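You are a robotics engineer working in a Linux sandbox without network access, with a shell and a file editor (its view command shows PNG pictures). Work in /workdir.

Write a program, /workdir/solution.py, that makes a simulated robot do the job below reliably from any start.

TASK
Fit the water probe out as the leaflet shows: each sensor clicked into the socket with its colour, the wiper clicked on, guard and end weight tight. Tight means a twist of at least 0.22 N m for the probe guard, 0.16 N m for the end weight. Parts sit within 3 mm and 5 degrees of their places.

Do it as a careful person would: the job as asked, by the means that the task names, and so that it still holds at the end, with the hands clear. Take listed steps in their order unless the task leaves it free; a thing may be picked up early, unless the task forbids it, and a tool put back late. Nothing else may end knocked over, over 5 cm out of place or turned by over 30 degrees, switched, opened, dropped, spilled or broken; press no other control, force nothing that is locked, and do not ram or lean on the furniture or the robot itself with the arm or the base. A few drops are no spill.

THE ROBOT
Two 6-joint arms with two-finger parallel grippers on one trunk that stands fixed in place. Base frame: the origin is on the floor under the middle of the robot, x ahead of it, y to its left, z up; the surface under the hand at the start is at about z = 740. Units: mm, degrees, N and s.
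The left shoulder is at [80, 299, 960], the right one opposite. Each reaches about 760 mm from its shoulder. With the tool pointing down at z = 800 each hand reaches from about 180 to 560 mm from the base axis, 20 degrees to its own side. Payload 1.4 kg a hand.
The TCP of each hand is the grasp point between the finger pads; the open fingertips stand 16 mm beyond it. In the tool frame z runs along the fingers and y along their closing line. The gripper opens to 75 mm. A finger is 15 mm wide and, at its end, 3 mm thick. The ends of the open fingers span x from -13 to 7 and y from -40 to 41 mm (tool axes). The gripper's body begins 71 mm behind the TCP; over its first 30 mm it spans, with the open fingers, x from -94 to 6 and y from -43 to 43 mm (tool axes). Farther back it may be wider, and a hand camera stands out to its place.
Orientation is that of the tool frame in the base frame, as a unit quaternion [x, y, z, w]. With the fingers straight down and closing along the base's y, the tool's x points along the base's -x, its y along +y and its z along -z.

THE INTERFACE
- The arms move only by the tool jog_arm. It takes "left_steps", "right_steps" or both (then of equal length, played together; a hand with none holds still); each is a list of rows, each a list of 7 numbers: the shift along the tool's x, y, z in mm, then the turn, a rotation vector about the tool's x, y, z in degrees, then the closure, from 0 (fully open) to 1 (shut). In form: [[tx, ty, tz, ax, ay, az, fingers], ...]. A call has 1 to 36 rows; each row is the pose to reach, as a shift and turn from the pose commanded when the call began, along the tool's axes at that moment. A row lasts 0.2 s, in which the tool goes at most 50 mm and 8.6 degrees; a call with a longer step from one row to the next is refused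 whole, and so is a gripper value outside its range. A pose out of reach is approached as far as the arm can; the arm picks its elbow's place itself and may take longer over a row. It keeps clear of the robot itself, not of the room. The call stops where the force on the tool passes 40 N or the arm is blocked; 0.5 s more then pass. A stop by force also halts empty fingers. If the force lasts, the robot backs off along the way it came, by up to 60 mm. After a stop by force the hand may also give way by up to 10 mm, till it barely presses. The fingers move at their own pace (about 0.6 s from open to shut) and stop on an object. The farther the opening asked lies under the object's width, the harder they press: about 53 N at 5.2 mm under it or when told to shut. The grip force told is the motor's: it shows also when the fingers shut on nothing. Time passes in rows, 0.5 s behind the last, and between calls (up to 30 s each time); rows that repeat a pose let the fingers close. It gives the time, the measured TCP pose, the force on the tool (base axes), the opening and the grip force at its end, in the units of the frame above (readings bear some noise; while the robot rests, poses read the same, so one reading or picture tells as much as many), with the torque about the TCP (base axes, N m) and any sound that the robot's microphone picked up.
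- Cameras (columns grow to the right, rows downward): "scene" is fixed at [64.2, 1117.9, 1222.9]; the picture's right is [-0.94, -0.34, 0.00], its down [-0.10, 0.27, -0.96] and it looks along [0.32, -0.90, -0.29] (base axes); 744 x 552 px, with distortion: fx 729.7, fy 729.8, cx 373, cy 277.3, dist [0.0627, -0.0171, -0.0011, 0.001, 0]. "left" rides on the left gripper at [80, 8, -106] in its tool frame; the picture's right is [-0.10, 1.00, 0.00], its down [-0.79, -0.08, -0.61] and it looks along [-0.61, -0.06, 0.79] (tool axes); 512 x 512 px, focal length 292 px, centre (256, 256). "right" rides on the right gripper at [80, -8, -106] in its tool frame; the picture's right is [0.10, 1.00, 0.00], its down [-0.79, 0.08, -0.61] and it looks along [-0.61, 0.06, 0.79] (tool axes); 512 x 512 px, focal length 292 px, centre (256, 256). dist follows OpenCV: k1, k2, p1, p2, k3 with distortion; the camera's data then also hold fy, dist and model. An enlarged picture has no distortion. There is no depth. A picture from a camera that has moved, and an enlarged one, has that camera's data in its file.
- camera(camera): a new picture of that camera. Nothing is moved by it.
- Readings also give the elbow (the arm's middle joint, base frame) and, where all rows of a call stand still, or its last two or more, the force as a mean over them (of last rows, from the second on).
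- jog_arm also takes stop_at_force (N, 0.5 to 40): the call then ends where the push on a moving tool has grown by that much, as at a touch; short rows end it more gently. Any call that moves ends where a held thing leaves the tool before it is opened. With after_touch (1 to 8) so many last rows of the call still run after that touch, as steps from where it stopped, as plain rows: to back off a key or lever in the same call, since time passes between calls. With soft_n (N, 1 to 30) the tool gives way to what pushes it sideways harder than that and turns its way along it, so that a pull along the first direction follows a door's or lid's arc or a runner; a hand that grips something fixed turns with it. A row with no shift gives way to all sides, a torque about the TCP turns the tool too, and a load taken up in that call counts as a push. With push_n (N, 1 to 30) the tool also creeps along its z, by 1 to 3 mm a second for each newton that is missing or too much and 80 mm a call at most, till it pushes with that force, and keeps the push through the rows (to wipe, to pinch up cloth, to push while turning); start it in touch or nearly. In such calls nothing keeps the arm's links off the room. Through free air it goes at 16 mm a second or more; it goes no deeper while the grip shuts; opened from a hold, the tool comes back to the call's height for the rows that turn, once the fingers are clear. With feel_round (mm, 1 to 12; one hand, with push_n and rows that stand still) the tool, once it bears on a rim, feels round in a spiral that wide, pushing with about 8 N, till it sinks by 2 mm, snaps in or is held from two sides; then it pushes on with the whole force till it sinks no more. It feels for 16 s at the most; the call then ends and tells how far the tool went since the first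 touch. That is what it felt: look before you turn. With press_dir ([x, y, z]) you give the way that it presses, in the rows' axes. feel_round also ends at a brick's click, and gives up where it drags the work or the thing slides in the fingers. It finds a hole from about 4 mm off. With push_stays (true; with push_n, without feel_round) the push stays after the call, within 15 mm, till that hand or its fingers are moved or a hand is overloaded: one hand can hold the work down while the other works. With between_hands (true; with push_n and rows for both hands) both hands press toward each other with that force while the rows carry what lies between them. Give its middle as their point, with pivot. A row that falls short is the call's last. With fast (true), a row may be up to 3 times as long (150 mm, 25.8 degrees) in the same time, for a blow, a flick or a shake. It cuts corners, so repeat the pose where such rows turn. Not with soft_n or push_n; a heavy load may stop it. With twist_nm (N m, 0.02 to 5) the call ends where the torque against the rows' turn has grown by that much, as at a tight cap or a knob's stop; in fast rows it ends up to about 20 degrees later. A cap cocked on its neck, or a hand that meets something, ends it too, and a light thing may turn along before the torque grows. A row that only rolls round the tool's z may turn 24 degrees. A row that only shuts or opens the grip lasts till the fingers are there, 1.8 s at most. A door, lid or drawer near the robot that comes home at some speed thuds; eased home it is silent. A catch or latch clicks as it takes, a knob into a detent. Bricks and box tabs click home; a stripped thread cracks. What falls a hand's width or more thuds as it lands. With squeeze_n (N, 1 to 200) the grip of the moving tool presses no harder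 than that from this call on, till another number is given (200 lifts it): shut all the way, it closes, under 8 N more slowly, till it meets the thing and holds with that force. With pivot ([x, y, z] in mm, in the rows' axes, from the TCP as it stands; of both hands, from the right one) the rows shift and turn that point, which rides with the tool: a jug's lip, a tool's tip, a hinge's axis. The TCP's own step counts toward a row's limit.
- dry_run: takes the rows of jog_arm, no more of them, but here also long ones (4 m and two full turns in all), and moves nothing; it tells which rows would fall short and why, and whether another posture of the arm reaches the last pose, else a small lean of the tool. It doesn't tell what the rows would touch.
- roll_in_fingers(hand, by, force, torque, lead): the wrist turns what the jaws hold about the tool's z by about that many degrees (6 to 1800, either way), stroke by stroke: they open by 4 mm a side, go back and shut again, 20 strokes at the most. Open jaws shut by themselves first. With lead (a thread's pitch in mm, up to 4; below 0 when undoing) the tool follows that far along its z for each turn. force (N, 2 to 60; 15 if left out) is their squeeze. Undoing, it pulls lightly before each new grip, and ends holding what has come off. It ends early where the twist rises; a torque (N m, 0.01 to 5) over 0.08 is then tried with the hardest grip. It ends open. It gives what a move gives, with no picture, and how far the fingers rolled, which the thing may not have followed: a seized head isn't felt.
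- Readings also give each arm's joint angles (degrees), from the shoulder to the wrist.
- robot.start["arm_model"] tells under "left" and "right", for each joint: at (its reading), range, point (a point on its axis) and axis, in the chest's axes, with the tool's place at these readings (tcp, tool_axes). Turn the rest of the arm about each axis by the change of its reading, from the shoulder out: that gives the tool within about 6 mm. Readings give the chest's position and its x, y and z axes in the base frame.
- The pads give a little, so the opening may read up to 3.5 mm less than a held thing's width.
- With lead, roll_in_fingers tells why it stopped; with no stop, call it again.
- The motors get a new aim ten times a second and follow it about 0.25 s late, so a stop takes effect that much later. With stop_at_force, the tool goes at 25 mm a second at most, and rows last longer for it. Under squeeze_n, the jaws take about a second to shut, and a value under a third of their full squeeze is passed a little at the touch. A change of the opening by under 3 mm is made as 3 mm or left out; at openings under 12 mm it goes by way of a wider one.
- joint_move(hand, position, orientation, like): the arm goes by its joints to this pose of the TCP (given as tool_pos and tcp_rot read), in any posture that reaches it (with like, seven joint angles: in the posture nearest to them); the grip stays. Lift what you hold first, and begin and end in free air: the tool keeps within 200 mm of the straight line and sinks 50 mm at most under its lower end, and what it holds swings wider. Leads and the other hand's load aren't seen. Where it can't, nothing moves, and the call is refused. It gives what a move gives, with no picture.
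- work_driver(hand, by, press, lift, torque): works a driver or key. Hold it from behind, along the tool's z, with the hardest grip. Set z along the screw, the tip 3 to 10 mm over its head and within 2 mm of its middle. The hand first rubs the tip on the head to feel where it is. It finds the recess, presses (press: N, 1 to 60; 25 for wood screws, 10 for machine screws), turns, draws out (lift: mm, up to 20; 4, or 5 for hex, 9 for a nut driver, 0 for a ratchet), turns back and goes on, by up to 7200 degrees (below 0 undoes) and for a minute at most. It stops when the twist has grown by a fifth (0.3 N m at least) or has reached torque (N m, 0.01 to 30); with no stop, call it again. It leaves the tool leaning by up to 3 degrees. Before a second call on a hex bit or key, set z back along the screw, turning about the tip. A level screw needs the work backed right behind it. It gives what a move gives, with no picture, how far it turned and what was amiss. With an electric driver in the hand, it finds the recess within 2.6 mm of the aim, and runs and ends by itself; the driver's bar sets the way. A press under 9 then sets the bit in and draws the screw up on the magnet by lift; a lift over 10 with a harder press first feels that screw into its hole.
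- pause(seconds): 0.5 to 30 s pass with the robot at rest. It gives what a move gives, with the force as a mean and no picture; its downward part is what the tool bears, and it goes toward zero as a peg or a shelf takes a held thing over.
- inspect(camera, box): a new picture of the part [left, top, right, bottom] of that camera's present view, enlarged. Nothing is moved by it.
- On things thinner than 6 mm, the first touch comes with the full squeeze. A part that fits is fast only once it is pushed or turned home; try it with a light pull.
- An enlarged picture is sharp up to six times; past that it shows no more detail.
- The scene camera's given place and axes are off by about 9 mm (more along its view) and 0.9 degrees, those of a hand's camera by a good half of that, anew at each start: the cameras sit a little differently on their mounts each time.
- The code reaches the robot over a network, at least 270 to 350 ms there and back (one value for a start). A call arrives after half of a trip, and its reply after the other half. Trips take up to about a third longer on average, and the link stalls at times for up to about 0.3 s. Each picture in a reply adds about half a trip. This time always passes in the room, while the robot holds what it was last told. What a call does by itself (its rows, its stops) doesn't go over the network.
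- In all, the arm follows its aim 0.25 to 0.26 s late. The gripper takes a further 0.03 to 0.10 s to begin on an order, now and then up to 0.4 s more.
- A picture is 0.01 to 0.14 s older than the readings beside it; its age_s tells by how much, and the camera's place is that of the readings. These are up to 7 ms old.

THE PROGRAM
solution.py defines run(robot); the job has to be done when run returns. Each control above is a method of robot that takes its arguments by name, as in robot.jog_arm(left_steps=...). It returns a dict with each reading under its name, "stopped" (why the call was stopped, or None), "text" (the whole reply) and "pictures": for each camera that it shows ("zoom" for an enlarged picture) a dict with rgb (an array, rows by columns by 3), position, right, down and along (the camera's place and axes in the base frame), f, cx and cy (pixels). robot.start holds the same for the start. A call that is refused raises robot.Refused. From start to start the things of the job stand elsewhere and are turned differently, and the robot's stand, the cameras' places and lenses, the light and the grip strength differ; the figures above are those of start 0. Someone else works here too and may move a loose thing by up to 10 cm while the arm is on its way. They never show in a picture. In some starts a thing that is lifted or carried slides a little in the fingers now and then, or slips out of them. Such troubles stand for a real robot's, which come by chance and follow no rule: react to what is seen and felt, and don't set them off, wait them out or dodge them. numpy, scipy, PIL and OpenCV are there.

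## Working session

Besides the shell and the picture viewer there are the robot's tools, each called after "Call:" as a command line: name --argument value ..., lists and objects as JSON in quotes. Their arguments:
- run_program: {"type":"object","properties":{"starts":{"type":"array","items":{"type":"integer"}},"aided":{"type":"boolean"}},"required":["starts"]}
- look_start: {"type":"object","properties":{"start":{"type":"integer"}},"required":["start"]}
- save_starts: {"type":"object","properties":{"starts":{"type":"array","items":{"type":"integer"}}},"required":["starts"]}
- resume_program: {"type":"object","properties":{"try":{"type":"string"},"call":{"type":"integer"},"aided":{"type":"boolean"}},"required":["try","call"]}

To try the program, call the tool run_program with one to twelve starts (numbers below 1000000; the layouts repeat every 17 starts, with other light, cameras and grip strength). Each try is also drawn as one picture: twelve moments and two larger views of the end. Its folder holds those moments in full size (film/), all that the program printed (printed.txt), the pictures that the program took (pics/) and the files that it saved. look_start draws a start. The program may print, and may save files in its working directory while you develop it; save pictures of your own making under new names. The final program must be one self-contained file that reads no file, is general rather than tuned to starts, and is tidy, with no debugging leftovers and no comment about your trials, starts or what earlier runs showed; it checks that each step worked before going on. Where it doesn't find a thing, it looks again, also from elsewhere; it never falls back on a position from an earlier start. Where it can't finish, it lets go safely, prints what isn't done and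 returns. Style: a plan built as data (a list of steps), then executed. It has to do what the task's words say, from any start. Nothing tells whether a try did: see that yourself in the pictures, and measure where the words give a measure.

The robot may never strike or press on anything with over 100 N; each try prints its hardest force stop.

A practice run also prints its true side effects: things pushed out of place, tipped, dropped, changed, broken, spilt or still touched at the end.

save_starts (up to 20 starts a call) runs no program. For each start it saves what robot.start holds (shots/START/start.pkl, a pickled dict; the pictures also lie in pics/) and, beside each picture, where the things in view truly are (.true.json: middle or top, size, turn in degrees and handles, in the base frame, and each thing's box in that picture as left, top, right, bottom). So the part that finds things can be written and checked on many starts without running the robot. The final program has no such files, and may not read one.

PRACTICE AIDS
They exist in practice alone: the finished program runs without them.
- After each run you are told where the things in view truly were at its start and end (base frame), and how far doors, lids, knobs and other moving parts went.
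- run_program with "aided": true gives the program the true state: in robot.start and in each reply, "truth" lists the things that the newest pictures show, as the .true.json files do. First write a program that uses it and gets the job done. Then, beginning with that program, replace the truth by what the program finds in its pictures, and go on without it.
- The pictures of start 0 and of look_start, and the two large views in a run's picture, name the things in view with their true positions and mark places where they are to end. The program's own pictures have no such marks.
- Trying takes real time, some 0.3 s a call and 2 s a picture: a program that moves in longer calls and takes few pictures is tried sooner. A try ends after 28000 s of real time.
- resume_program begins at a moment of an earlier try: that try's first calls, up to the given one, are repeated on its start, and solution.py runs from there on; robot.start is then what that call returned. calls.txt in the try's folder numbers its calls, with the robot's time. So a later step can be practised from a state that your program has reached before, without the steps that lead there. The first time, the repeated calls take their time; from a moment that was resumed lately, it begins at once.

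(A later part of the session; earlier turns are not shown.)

View /workdir/tmp/m.png

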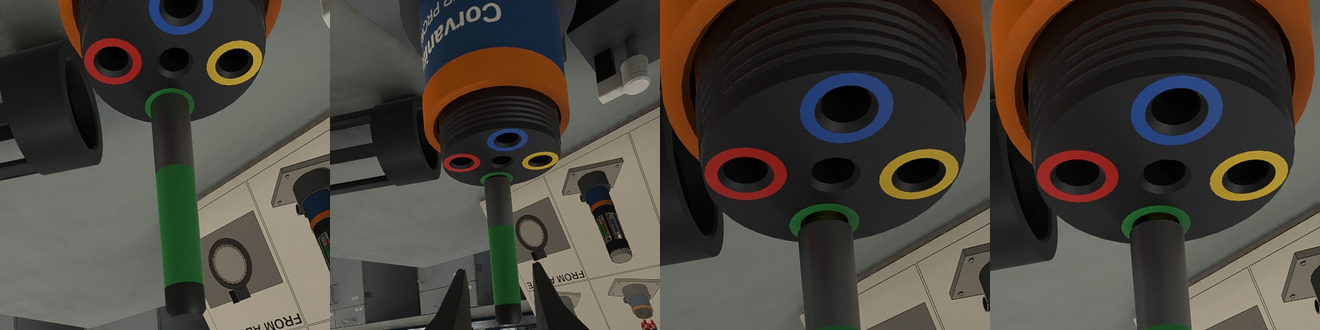

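```bash
cd /workdir && ls src && cmp solution.py final_v5.py && wc -l src/*.py && cat src/k_fit.py
```

```text
a_geom.py
b_shapes.py
c_parts.py
d_vision.py
e_arm.py
f_room.py
g_kit.py
h_look.py
i_plan.py
j_handle.py
k_fit.py
l_main.py
   118 src/a_geom.py
   187 src/b_shapes.py
   114 src/c_parts.py
   294 src/d_vision.py
   260 src/e_arm.py
   105 src/f_room.py
   118 src/g_kit.py
   262 src/h_look.py
   123 src/i_plan.py
   189 src/j_handle.py
   374 src/k_fit.py
    52 src/l_main.py
  2196 total


# ------------------------------------------------------------------ fitting the parts

THREAD_PITCH = 2.0
HARDEST_PUSH = 56
FINGERTIP = vec(6, 0, 16)


class Fitter(Handler):
    """Brings parts to the probe and makes them fast. seat_seen is where the last gauging saw the part's seat."""

    seat_seen = None

    def see_probe(self, hand, also=(), near=None):
        """The probe's pose as this hand sees it from where it is, and the picture, which shows these bodies too.
        near is where it was last seen while the arm is bent by a load."""
        at = self.things[PROBE].pose if near is None else near
        fitted = [KINDS[name] for name in self.fitted]
        whole = Group((self.things[PROBE].shape, pose()), *((part.shape, part.seat) for part in fitted))
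        top = max([0] + [part.seat[2, 3] + 2 * part.middle[2] for part in fitted])
        low = min([max(top - 95, -28)] + [(body.pose - at)[2, 3] - 40 for body in also])
        rims = [28 * heading(azimuth) + z * UP for azimuth in range(0, 360, 45) for z in (low, top)]
        for radius, enough in ((6 if near is None else 10, 0.55), (14, 0.55), (10, 0.45)):
            seen = Body(whole, at, slack(radius, 0.4))
            view = hand.view(np.vstack([apply(at, rims), *map(around, also)]))
            view.blockers += [body for body in self.room.others(PROBE, *self.fitted) if body not in also]
            score = settle(view, seen, radius, also)
            note("probe", view, [seen, *also], hand, hand.load, round(score, 2), (seen.pose - at)[:3, 3], rotvec_of(seen.pose @ inv(at)), fitted=list(self.fitted))  # DEV
            if score > enough:
                view.blockers.append(seen)
                return seen.pose, view
            hand.wait_for_rest()
        raise Trouble("the probe is not to be made out")

    def see_seat(self, hand):
        """Measures the load and its seat in one picture. Returns the seat's pose."""
        part = KINDS[hand.load]
        probe, view = self.see_probe(hand, [Body(part.shape, hand.load_pose)])
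        self.look_at_load(hand, view)
        say("rel", rel(hand, probe @ part.seat), true_rel(hand.load))  # DEV
        return probe @ part.seat

    def gauge(self, hand, name, highest, least=0.6):
        """How far above its seat the part sits. If it agrees less than least with the picture, it is missing."""
        part = KINDS[name]
        probe, view = self.see_probe(hand, [self.things[name]])
        self.seat_seen = seat = probe @ part.seat
        trials = []
        for height, skew in itertools.product(np.arange(0, highest + 1, 1.5), part.skews):
            tilt = 0.4 + norm(skew[:2]) / 4
            trial = Body(part.shape, seat @ pose(height * UP, rotation(skew)), slack((0.5, 0.5, 1), (tilt, tilt, 3)))
            fit(view, trial, (1, 0.7, 0.5, 0.4))
            trials.append((view.agreement(trial)[0] - norm(skew) / 200, inv(seat) @ trial.pose))
        score, off = max(trials, key=lambda trial: trial[0])
        if not part.is_round:
            spun = Body(part.shape, best_spin(view, part.shape, seat @ off), slack((0.5, 0.5, 1), (0.4, 0.4, 3)))
            fit(view, spun, (1, 0.7, 0.5, 0.4))
            off = inv(seat) @ spun.pose
        best = Body(part.shape, seat @ off)  # DEV
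        note("gauge", view, [best], hand, name, round(view.agreement(best)[0], 2), (inv(seat) @ best.pose)[:3, 3], rotvec_of(inv(seat) @ best.pose), true_rel(name))  # DEV
        if score < least:
            self.miss(name)
            return None
        self.things[name].pose = self.seat_of(name) @ pose(off[2, 3] * UP, off[:3, :3])
        return off[2, 3]

    def tool_for(self, hand, seat, height):
        """The tool pose, turned least from the present one, that holds the load this high above its seat."""
        at, now = seat @ pose((0, 0, height)), hand.load_pose
        if KINDS[hand.load].is_round:
            at = pose(at[:3, 3], rotation(swing(now[:3, 2], at[:3, 2])) @ now[:3, :3])
        return at @ inv(hand.held)

    def align(self, hand, height):
        """Brings the load this high above its seat. Returns the seat.
        Each correction ends with the same little motion, so that the joints' friction stays alike."""
        for _ in range(6):
            seat = self.see_seat(hand)
            goal = self.tool_for(hand, seat, height)
            off = (goal @ hand.held - hand.load_pose)[:3, 3]
            if norm(off[:2]) < 0.9 and abs(off[2]) < 2.5 and norm(rotvec_of(goal @ inv(hand.tool))) < 1.5:
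                break
            hand.go(shifted(goal, 4 * UP + 2 * goal[:3, 1]), goal, stride=5)
        return seat

    def circle(self, hand, about, radius):
        """Bears down lightly and goes round this tool pose, so that the load drops into what it has just missed."""
        bearing = nudged(about, give(hand.side, about, -5 * UP))
        inward = azimuth_of(arm_base(hand.side) - about[:3, 3])
        hand.move(*(shifted(bearing, radius * heading(inward + turn)) for turn in range(-30, 390, 30)), bearing)
        hand.ease_off()

    def enter(self, hand, seat, gate, below):
        """Lets the load down through one of its gates, and on to below if nothing holds it up.
        What is to drop to its seat only has to be centred, as a fingertip may keep it from going in."""
        part = KINDS[hand.load]
        inside = max(gate - 2, (gate + part.rest) / 2)
        for radius in (0, 2, 3.5, 5, 6.5):
            if radius:
                self.circle(hand, self.tool_for(hand, seat, gate - 2), radius)
            self.lower(hand, self.tool_for(hand, seat, max(below, gate - 12)), step=4)
            say("lowered", gate, radius, round(hand.height_over(seat), 1), hand.force, true_rel(hand.load))  # DEV
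            if gate < part.blind:
                if hand.height_over(seat) < gate - 6:
                    return
                seat = shifted(seat, hand.force * (0.08, 0.08, 0))
                continue
            aside, height = hand.off(self.see_seat(hand))
            if aside < (1.2 if part.let_go else 4.5) and (height < inside or part.let_go and radius):
                if below < gate - 12:
                    self.lower(hand, self.tool_for(hand, seat, below), step=12)
                return
            if aside > 2.5:
                hand.go(self.tool_for(hand, seat, gate + 6), stride=5)
                seat = self.align(hand, gate + 4)
        raise Trouble(f"the {hand.load} does not go in")

    def insert(self, hand):
        """Takes the load over its seat and down through its gates, till it rests."""
        name, part = hand.load, KINDS[hand.load]
        choice = seating(self.room, hand, name, hand.grip)
        if choice.ease <= 0:
            raise Trouble(f"the {name} cannot be brought to its place")
        seat = self.seat_of(name)
        self.travel(hand, shifted(choice.tool, (part.gates[0] + 20 - part.let_go) * UP))
        for gate, below in zip(part.gates, [gate + 4 for gate in part.gates[1:]] + [part.rest - 1.5]):
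            if gate > part.blind:
                seat = self.align(hand, gate + 4)
            self.enter(hand, seat, gate, below)

    def press(self, hand):
        """Pushes straight down, harder and harder, till it clicks or gives way; then takes the push back.
        The arm bends more than its readings tell, so the camera keeps the tool on its line.
        Returns whether the load may have latched, as it has not merely slid."""
        line, eased, gone = hand.tool, hand.aim, np.zeros(3)
        first = probe = self.see_probe(hand)[0]
        try:
            for force in range(4, HARDEST_PUSH, 4):
                harder = nudged(hand.aim, give(hand.side, line, -4 * UP))
                if self.link.heard_click() or hand.move(shifted(harder, -0.8 * gone * (1, 1, 0)), stride=2, turn=1):
                    break
                probe, depth = self.see_probe(hand, near=probe)[0], gone[2]
                gone = (first @ inv(probe) @ hand.tool - line)[:3, 3]
                say("press", force, (hand.tool - line)[:3, 3], "true", gone, hand.force, self.link.heard_click())  # DEV
                if norm(gone[:2]) > 6 or depth - gone[2] > 2:
                    return False
                if force > 8 and depth - gone[2] > 0.65:
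                    break
            return True
        finally:
            hand.move(shifted(eased, min(gone[2], 0) * UP), stride=4)

    def resists_pull(self, hand):
        """Whether the load stays where it is at a light pull."""
        line, eased, before = hand.tool, hand.aim, self.see_probe(hand)[0]
        hand.move(shifted(line, 8 * UP), stride=2)
        risen = (before @ inv(self.see_probe(hand, near=before)[0]) @ hand.tool - line)[2, 3]
        say("pull", round(risen, 2), hand.force, true_rel(hand.load))  # DEV
        hand.move(eased, stride=2)
        return risen < 0.8 and not self.link.heard_pop()

    def look_on_probe(self, name):
        part = KINDS[name]
        choice = best_of(seating(self.room, hand, name, grip) for hand in self.hands for grip in part.grips)
        if choice:
            self.things[name] = Body(part.shape, self.seat_of(name))
            self.travel(choice.hand, self.stand_off(choice, name, 45, 15))
            self.gauge(choice.hand, name, part.gates[-1], least=0.72)

    def look_on_table(self, name):
        self.search([thing for thing in LOOSE if thing not in self.fitted], fallen=name)

    def find_again(self, name):
        """Looks for a part that is not where it was, first where the hands are."""
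        at_probe = any(norm((hand.tool - self.seat_of(name))[:2, 3]) < 85 for hand in self.hands)
        for look in (self.look_on_probe, self.look_on_table)[::1 if at_probe else -1]:
            look(name)
            if name in self.things:
                return
        raise Trouble(f"the {name} is nowhere to be seen")

    def height_of(self, hand, name, highest=9):
        height = self.gauge(hand, name, highest)
        if height is None:
            raise Trouble(f"the {name} is not on the probe")
        return height

    def tamp(self, name):
        """Presses the ring down with a fingertip on either side of the neck. Returns the hand."""
        seat = self.seat_of(name)
        self.things[name] = Body(KINDS[name].shape, seat)
        choice = best_of(holding(self.room, hand, name, seat, grip) for hand in self.hands for grip in TAMPS)
        if choice is None:
            raise Trouble(f"the {name} cannot be reached")
        hand = choice.hand
        hand.closure = 1 - choice.grip.opening / 75
        self.travel(hand, shifted(choice.tool, 28 * UP))
        tool = self.see_probe(hand)[0] @ inv(self.things[PROBE].pose) @ choice.tool
        self.reach(hand, shifted(tool, 24 * UP))
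        self.lower(hand, shifted(tool, -11 * UP), step=4)
        hand.go(shifted(tool, 28 * UP), stride=12)
        return hand

    def slip_on(self, name):
        """Lets the ring go over the neck, down which it slides. If it sticks, it is pressed down; if it is cocked
        at the top, it is taken off again."""
        def is_on_neck():
            return self.is_on_seat(name, 25) and angle_between(self.things[name].pose[:3, 2], UP) < 10.5

        if not is_on_neck():
            hand = self.take(name)
            say("engagement", apply(inv(hand.held), FINGERTIP)[2])  # DEV
            if apply(inv(hand.held), FINGERTIP)[2] < 1.2:
                self.put_down(hand, hand.origin)
                raise Trouble(f"the {name} sits too deep in the fingers")
            self.insert(hand)
            self.let_go(hand, self.seat_of(name), 14)
            height = self.gauge(hand, name, 24)
            if height is not None and not is_on_neck():
                raise Trouble(f"the {name} is cocked")
            if height is not None and height < 1.5:
                return
        if self.height_of(self.tamp(name), name, 24) > 1.5:
            raise Trouble(f"the {name} is stuck on the neck")

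    def square_up(self, name):
        """Turns a part that is not round, and the shaft under it, till it points the way that the leaflet shows.
        Which way it points is seen from above."""
        hand = max(self.hands, key=lambda hand: (hand.grip in KINDS[name].grips, hand.tool[2, 3] < 1000))
        hand.closure = 1 - hand.grip.opening / 75
        above = [backed(self.seat_of(name) @ hand.grip.tool, 15, lift) for lift in (72, 64, 56, 48)]
        for allowed in (1.6, 1.8, 2, 2.5, 2.8):
            self.travel(hand, above[np.argmax(self.room.ease(hand, above, hand.grip.opening) > 0)])
            self.height_of(hand, name)
            off = inv(self.seat_of(name)) @ self.things[name].pose
            skew = azimuth_of(off[:3, 0])
            if abs(skew) < allowed:
                return
            hand.go(backed(self.seat_seen @ off @ hand.grip.tool, 15, 25), stride=15)
            tool = self.see_probe(hand)[0] @ KINDS[name].seat @ off @ hand.grip.tool
            self.reach(hand, tool)
            hand.set_gap(0)
            hand.move(turned(hand.aim, -skew * UP, (tool @ inv(hand.grip.tool))[:3, 3]), rest=1)
            hand.set_gap(hand.grip.opening)
            self.withdraw(hand)
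        raise Trouble(f"the {name} points the wrong way")

    def push_home(self, name):
        """Sets the part into its socket and presses till it is heard to click or resists a pull.
        A rod that does neither is left standing there, to be gripped anew."""
        hand = self.take(name)
        self.link.sounds = ""
        self.insert(hand)
        for _ in range(5):
            may_hold = self.press(hand)
            clicked = self.link.heard_click()
            aside, height = (0, 0) if clicked else hand.off(self.see_seat(hand))
            if aside > 4.5 or angle_between(hand.load_pose[:3, 2], UP) > 6 and not clicked:
                break
            if clicked or may_hold and height < 2.5 and self.resists_pull(hand):
                self.let_go(hand, self.seat_of(name))
                if self.height_of(hand, name) < (2 if clicked else 0.9) and not self.link.heard_pop():
                    return
                break
            self.link.sounds = ""
        if hand.load in RODS and aside < 2 and height < 5:
            self.failed.append((hand, hand.grip))
            self.let_go(hand, hand.load_pose)
        raise Trouble(f"the {name} has not clicked in")

    def click_in(self, name):
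        if not (self.link.heard_click() and self.is_on_seat(name, 2)):
            self.push_home(name)
        if not KINDS[name].is_round:
            self.square_up(name)
            if self.link.heard_pop():
                raise Trouble(f"the {name} has come loose")

    def turn(self, hand, axis, angle, **options):
        """Turns the command clockwise about the vertical through axis, following the thread down."""
        turns = np.linspace(0, angle, 1 + int(np.ceil(angle / 7)))[1:]
        return hand.move(*(shifted(turned(hand.aim, -turn * UP, axis), -turn / 360 * THREAD_PITCH * UP)
                           for turn in turns), turn=7.1, **options)

    def tighten(self, hand, axis, twist):
        """Turns on in small steps till the torque has shown well over this twist three times.
        Returns the least of these three readings, or 0."""
        readings = [0, 0]
        for _ in range(10):
            self.turn(hand, axis, 3, rest=2)
            readings = sorted([*readings, hand.twist_about(axis)])
            say("twist", round(hand.twist_about(axis), 2))  # DEV
            if readings[-3] > twist + 0.2:
                return readings[-3]
        return 0

    def screw_on(self, name):
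        """Sets the part on its thread, turns it a little so that it stays, and screws it home."""
        part, hand = KINDS[name], None
        if not self.is_on_seat(name, part.rest + 1):
            hand = self.take(name)
            self.insert(hand)
            axis = hand.load_pose[:3, 3]
            ahead = [turned(hand.tool, -turn * UP, axis) for turn in range(5, 50, 5)]
            self.turn(hand, axis, 5 * np.cumprod(self.room.ease(hand, ahead, 75) > 10).sum() + 1)
            self.let_go(hand, self.seat_of(name) @ pose((0, 0, part.rest)))
        self.screw_home(name, hand)

    def screw_home(self, name, hand):
        """Turns the part stroke by stroke till it is down on its seat and tight.
        If it is tight but seems to stand a little high, further strokes make sure that it goes no deeper."""
        part = KINDS[name]
        sweep = best_of(sweeps(self.room, self.hands, name, hand))
        if sweep is None:
            raise Trouble(f"there is no room to turn the {name}")
        hand, axis = sweep.hand, self.seat_of(name)[:3, 3]
        hand.closure, start = 0, shifted(sweep.tool, part.rest * UP)
        self.travel(hand, backed(start, 50, 10))
        self.reach(hand, backed(start, 15, 0), tries=1)
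        twist = tight_strokes = 0
        for _ in range(int(3 * 360 * part.rest / THREAD_PITCH / sweep.goal)):
            hand.wait_for_rest()
            height = self.height_of(hand, name)
            tight_strokes = tight_strokes + 1 if twist else 0
            if twist and height < 0.8 + 0.4 * min(tight_strokes, 3):
                print(f"The {name} is tight at {twist:.2f} N m.")
                return self.withdraw(hand)
            axis = self.seat_seen[:3, 3]
            start = shifted(sweep.tool, axis - self.seat_of(name)[:3, 3] + height * UP)
            self.reach(hand, start, within=1.2, tries=2)
            hand.set_gap(0, squeeze_n=150 * part.twist + 5)
            stopped = self.turn(hand, axis, sweep.goal, twist_nm=0.3)
            left = sweep.goal - wrap(azimuth_of(start[:3, 1]) - azimuth_of(hand.tool[:3, 1]))
            say("stroke", hand.gap, round(left), round(hand.twist_about(axis), 2), bool(stopped), true_rel(name))  # DEV
            twist = self.tighten(hand, axis, part.twist) if stopped and left > 30 else 0
            hand.set_gap(75)
            back = wrap(azimuth_of(start[:3, 1]) - azimuth_of(hand.tool[:3, 1]))
            way_back = [turned(start, -turn * UP, axis) for turn in np.linspace(back, 0, 2 + int(back / 6))]
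            hand.move(*way_back, turn=7.1, rest=1)
        raise Trouble(f"the {name} does not get tight")

    def tick_off(self, name):
        self.fitted.append(name)
        self.things[name].pose = self.seat_of(name)

    def back_out(self, hand):
        """Takes the load straight up, if it is among its gates."""
        aside, height = hand.off(self.seat_of(hand.load))
        rise = KINDS[hand.load].gates[0] + 20 - height
        if aside < 30 and rise > 0:
            hand.go(shifted(hand.tool, rise * UP), stride=6)

    def get_free(self, afresh=False):
        """Takes the hands out of whatever they were at. A load goes back where it stood, unless it is a light one
        that can be fitted as it is held; afresh gives that grip up too."""
        for hand in self.hands:
            if hand.load:
                self.back_out(hand)
                self.failed += [(hand, hand.grip)] * afresh
                if afresh or isinstance(KINDS[hand.load], Screw) or hand.grip not in KINDS[hand.load].grips:
                    self.put_down(hand, hand.origin)
            elif hand.closure > 0.9:
                hand.set_gap(min(hand.gap + 20, 75), squeeze_n=200)
                self.withdraw(hand)

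    def stand_back(self):
        """Puts back what a hand still holds, and parks the hands."""
        for _ in range(3):
            with contextlib.suppress(Trouble):
                self.get_free(afresh=True)
        for hand in self.hands:
            with contextlib.suppress(Trouble):
                self.drive(hand, lookout(hand, 50))
```

```bash
cd /workdir && cat src/j_handle.py src/l_main.py
```

```text
# ------------------------------------------------------------------ picking up and putting down

TOUCH = 4.5
PINCH = 9


def fit_in_grip(view, part, at, tool, tilt=0.8):
    """Fits a part that the pads hold at about this pose. Returns the agreement, the points tried and the pose."""
    lever = np.eye(6)
    lever[:3, 3:] = np.radians(np.cross(np.eye(3), at[:3, 3] - along(tool, PINCH)).T)
    seen = Body(part.shape, at, lever @ slack((1, 0.3, 1), (tilt, 3, tilt), tool[:3, :3]) @ lever.T
                + slack(0, (0, 0, 0 if part.is_round else 3), at[:3, :3]))
    settle(view, seen, 3)
    return (*view.agreement(seen), seen.pose)


def find_in_grip(view, part, at, tool):
    """Like fit_in_grip, for a part that may have slid and swung far from this pose."""
    pinch, trials = along(tool, PINCH), []
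    shifts = np.array([(x, 0, z) for x in range(-16, 17, 2) for z in range(-10, 21, 2)]) @ tool[:3, :3].T
    for angle in range(-60, 61, 5):
        swung = turned(at, angle * tool[:3, 1], pinch)
        points, _, normal, cues = view.outline(Body(part.shape, swung))
        if len(points) >= 40:
            some, scale = slice(None, None, 1 + len(points) // 120), view.f / np.median(view.depth(points))
            pixels = view.project(points[some] + shifts[:, None])
            scores = edge_score(view, pixels, normal[None, some], cues[some], 0.7 * scale).mean(1)
            trials.append((scores.max() * len(points) ** 0.15, shifted(swung, shifts[scores.argmax()])))

    def merit(result):
        score, count, moved = *result[:2], result[2] @ inv(at)
        return (score - 0.3 - norm(apply(moved, pinch) - pinch) / 150 - norm(rotvec_of(moved)) / 500) * np.sqrt(count)

    likeliest = [swung for _, swung in sorted(trials, key=lambda trial: -trial[0])[:6]]
    return max((fit_in_grip(view, part, trial, tool, 3) for trial in (at, *likeliest)), key=merit)


class Handler(Bench):
    """Picks parts up, carries them and lets them down."""

    def reach(self, hand, goal, within=0.8, tries=3):
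        """A short move. What friction leaves undone is made up for by coming once more from the same side."""
        run_up = shifted(goal, 8 * unit((hand.tool - goal)[:3, 3]))
        for again in range(tries):
            stopped = hand.go(run_up, run_up, goal, stride=8) if again else hand.go(goal, stride=10)
            say("reach", again, (hand.tool - goal)[:3, 3])  # DEV
            if stopped or norm(hand.tool[:3, 3] - goal[:3, 3]) < within:
                return

    def lower(self, hand, goal, step=5):
        """Takes the command straight down to the goal. Ends at a touch: the tool stays behind, or the force grows."""
        hand.aim, before = hand.tool, hand.force
        while hand.aim[2, 3] > goal[2, 3] + 0.1:
            drift = (goal - hand.tool)[:3, 3] * (1, 1, 0)
            drop = min(step, hand.aim[2, 3] - goal[2, 3])
            if hand.move(shifted(hand.aim, 0.4 * drift - drop * UP), stride=4):
                return
            if hand.tool[2, 3] > hand.aim[2, 3] + TOUCH or hand.force[2] > before[2] + 15:
                return hand.ease_off()

    def look_at(self, hand, name, radius):
        """Measures a thing anew within radius (mm) of its place. Returns whether it is there.
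        The outline of a lying shaft is faint against its shadow, and does not tell its height."""
        thing = self.things[name]
        view = hand.view(around(thing, radius / 2))
        score, seen = self.measure(view, name, thing.pose, radius, 1.5, doubt=0.92 * (radius > 9), enough=0.26)
        note("look", view, [Body(thing.shape, seen)], hand, name, round(score, 2), seen[:3, 3], (seen - thing.pose)[:3, 3], rotvec_of(seen @ inv(thing.pose)), true_rel(name))  # DEV
        if name == SHAFT and abs(seen[2, 2]) < 0.5 and score > 0.35:
            score, seen = score + 0.15, at_height_of(thing.pose, seen, KINDS[name], view)
        if score > 0.55:
            thing.pose = seen
        return score > 0.55

    def view_of_load(self, hand, margin):
        view = hand.view(around(Body(KINDS[hand.load].shape, hand.load_pose), margin))
        view.blockers += self.room.others()
        return view

    def look_at_load(self, hand, view=None):
        """Measures how the load sits in the fingers. A heavy one that has slid or swung far is not held well."""
        part, tool, view = KINDS[hand.load], hand.tool, view or self.view_of_load(hand, 0)
        score, count, seen = fit_in_grip(view, part, hand.load_pose, tool)
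        if count < 40:
            return
        if score < 0.78:
            view = self.view_of_load(hand, 18)
            score, count, seen = find_in_grip(view, part, hand.load_pose, tool)
            say("wide")  # DEV
        note("load", view, [Body(part.shape, seen)], hand, hand.load, round(score, 2), (inv(tool) @ seen - hand.held)[:3, 3], rotvec_of(inv(tool) @ seen @ inv(hand.held)), count)  # DEV
        if score > 0.5:
            hand.held = inv(tool) @ seen
        shift, turn = norm((hand.held - hand.taken)[:3, 3]), norm(rotvec_of(hand.held @ inv(hand.taken)))
        if isinstance(part, Screw) and (score <= 0.5 or shift > 5 or turn > 6):
            raise Trouble(f"the {hand.load} has slid in the fingers")

    def stand_off(self, choice, name, back, lift):
        """A pose back from the grip, with a free way to it, from which the camera sees the part well."""
        hand, thing = choice.hand, self.things[name]

        def merit(stand):
            way = self.room.ease(hand, line_of(choice.tool, stand, 10, 90), choice.grip.opening)
            lens = hand.lens(stand)
            seen = len(lens.outline(thing, self.room.others())[0]) / len(lens.outline(thing, whole=True)[0])
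            return min(way.min(), 0) + min(way[-1], 15) / 15 + min(seen, 0.7) - (stand - choice.tool)[2, 3] / 300

        return max((backed(choice.tool, share * back, lift + more) for more in (0, 15, 40) for share in (1, 0.5, 0)),
                   key=merit)

    def pick(self, name, choice):
        hand, grip, part = choice.hand, choice.grip, KINDS[name]
        hand.closure = 1 - grip.opening / 75
        for radius, back, lift in ((25, 45, 60), (6, 25, 15)):
            self.travel(hand, self.stand_off(choice, name, back, lift))
            if not self.look_at(hand, name, 6 if self.is_on_seat(name, 30) else radius):
                self.miss(name)
                raise Trouble(f"the {name} is not where it was")
            sunk = self.sunk(name)
            choice = holding(self.room, hand, name, shifted(self.things[name].pose, sunk), grip, near=choice.tool)
            if choice.ease < -2.5:
                raise Trouble(f"the {name} cannot be reached")
        stand, choice.tool = hand.tool, shifted(choice.tool, -sunk)
        self.reach(hand, choice.tool)
        if name in RODS and abs(self.things[name].pose[2, 2]) < 0.5:
            self.lower(hand, shifted(choice.tool, -12 * UP), step=3)
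        hand.set_gap(0, squeeze_n=part.squeeze)
        say("gripped", hand.gap, (inv(choice.tool) @ hand.tool)[:3, 3])  # DEV
        if hand.gap < 1.5:
            hand.set_gap(grip.opening, squeeze_n=200)
            hand.go(stand)
            self.miss(name)
            raise Trouble(f"the fingers missed the {name}")
        miss = (inv(hand.tool) @ choice.tool)[:3, 3] * (1, 0, 1)
        hand.origin = self.miss(name)
        hand.held = hand.taken = shifted(inv(choice.tool) @ hand.origin, miss)
        hand.load, hand.grip, hand.width = name, grip, hand.gap
        line = hand.tool
        for lift in (12, 42):
            hand.go(shifted(line, lift * UP), stride=10)
        self.look_at_load(hand)

    def let_go(self, hand, at, opening=None):
        """Opens the fingers, leaving the load at this pose, and takes them away."""
        self.things[hand.load], hand.load = Body(KINDS[hand.load].shape, at), None
        hand.set_gap(opening or hand.grip.opening, squeeze_n=200)
        self.withdraw(hand)

    def put_down(self, hand, place):
        """Lets the load down on the table, in this pose."""
        goal = place @ inv(hand.held)
        self.travel(hand, shifted(goal, 40 * UP))
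        with contextlib.suppress(Trouble):
            self.look_at_load(hand)
        middle = KINDS[hand.load].middle
        level = levelled(hand.load_pose, middle)
        place = shifted(level, apply(place, middle) - apply(level, middle))
        goal = place @ inv(hand.held)
        self.reach(hand, shifted(goal, 10 * UP))
        self.lower(hand, shifted(goal, -8 * UP), step=3)
        hand.ease_off()
        self.let_go(hand, place)

    def take(self, name):
        """Picks the part up so that it can be fitted, after setting it down more handily if need be."""
        for hand in self.hands:
            if hand.load == name:
                return hand
        seatings = {}
        for staged in range(3):
            at = shifted(self.things[name].pose, self.sunk(name))
            choice = best_of(picks(self.room, self.hands, name, at, seatings), self.failed)
            if choice is None or choice.ease < HANDY and not staged and self.is_on_table(name):
                ways = stagings(self.room, self.hands, name, at, self.bare_table(), seatings)
                choice = best_of(itertools.islice(ways, 40), self.failed) or choice
            if choice is None:
                break
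            say("choice", name, choice.hand.name, KINDS[name].carries.index(choice.grip), round(choice.ease), choice.goal is not None)  # DEV
            try:
                self.pick(name, choice)
            except Trouble:
                if name in self.things:
                    self.failed.append((choice.hand, choice.grip))
                raise
            if choice.goal is None:
                return choice.hand
            self.put_down(choice.hand, choice.goal)
        self.miss(name)
        raise Trouble(f"neither hand can take the {name}")


# ------------------------------------------------------------------ the job

ATTEMPTS = 6
Step = collections.namedtuple("Step", "part action")


def make_plan(probe):
    """The leaflet's steps, for the probe at this pose. Far sockets are filled before near ones."""
    sensors = sorted(SENSORS, key=lambda name: -norm((probe @ KINDS[name].seat)[:3, 3] - arm_base(1)))
    return [Step(RING, Fitter.slip_on),
            *(Step(sensor, Fitter.click_in) for sensor in sensors),
            Step(SHAFT, Fitter.click_in),
            Step(BRUSH, Fitter.click_in),
            Step(GUARD, Fitter.screw_on),
            Step(WEIGHT, Fitter.screw_on)]


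def carry_out(bench, step):
    """Does one step of the plan, taking it up again from where things stand if its checks fail."""
    for attempt in range(1, ATTEMPTS + 1):
        checkpoint(bench.link.robot, bench, step.part); say("STEP", step.part, round(_time.process_time()), bench.link.reading["t"])  # DEV
        try:
            bench.get_free(afresh=attempt == 4)
            if step.part not in bench.things and all(hand.load != step.part for hand in bench.hands):
                bench.find_again(step.part)
            step.action(bench, step.part)
            return bench.tick_off(step.part)
        except Trouble as trouble:
            say("TROUBLE", trouble, true_rel(step.part))  # DEV
            if attempt == ATTEMPTS:
                raise
            print(f"Trying again: {trouble}.")


def run(robot):
    bench = begin(robot, *RESUME, Fitter) if RESUME else Fitter(robot)  # DEV
    try:
        if not RESUME:  # DEV
            bench.get_bearings()
            bench.search(LOOSE)
        for step in make_plan(bench.things[PROBE].pose):
            if step.part in bench.fitted: continue  # DEV
            carry_out(bench, step)
    except Exception as trouble:
        if not isinstance(trouble, Trouble): say(traceback.format_exc()[-900:]); print("CRASH")  # DEV
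        print(f"Stopped: {trouble}.")
    bench.stand_back()
    left = [name for name in PARTS if name not in bench.fitted]
    print(f"Not done: {', '.join(left)}." if left else "The probe is fitted out.")
    save_log()  # DEV
```

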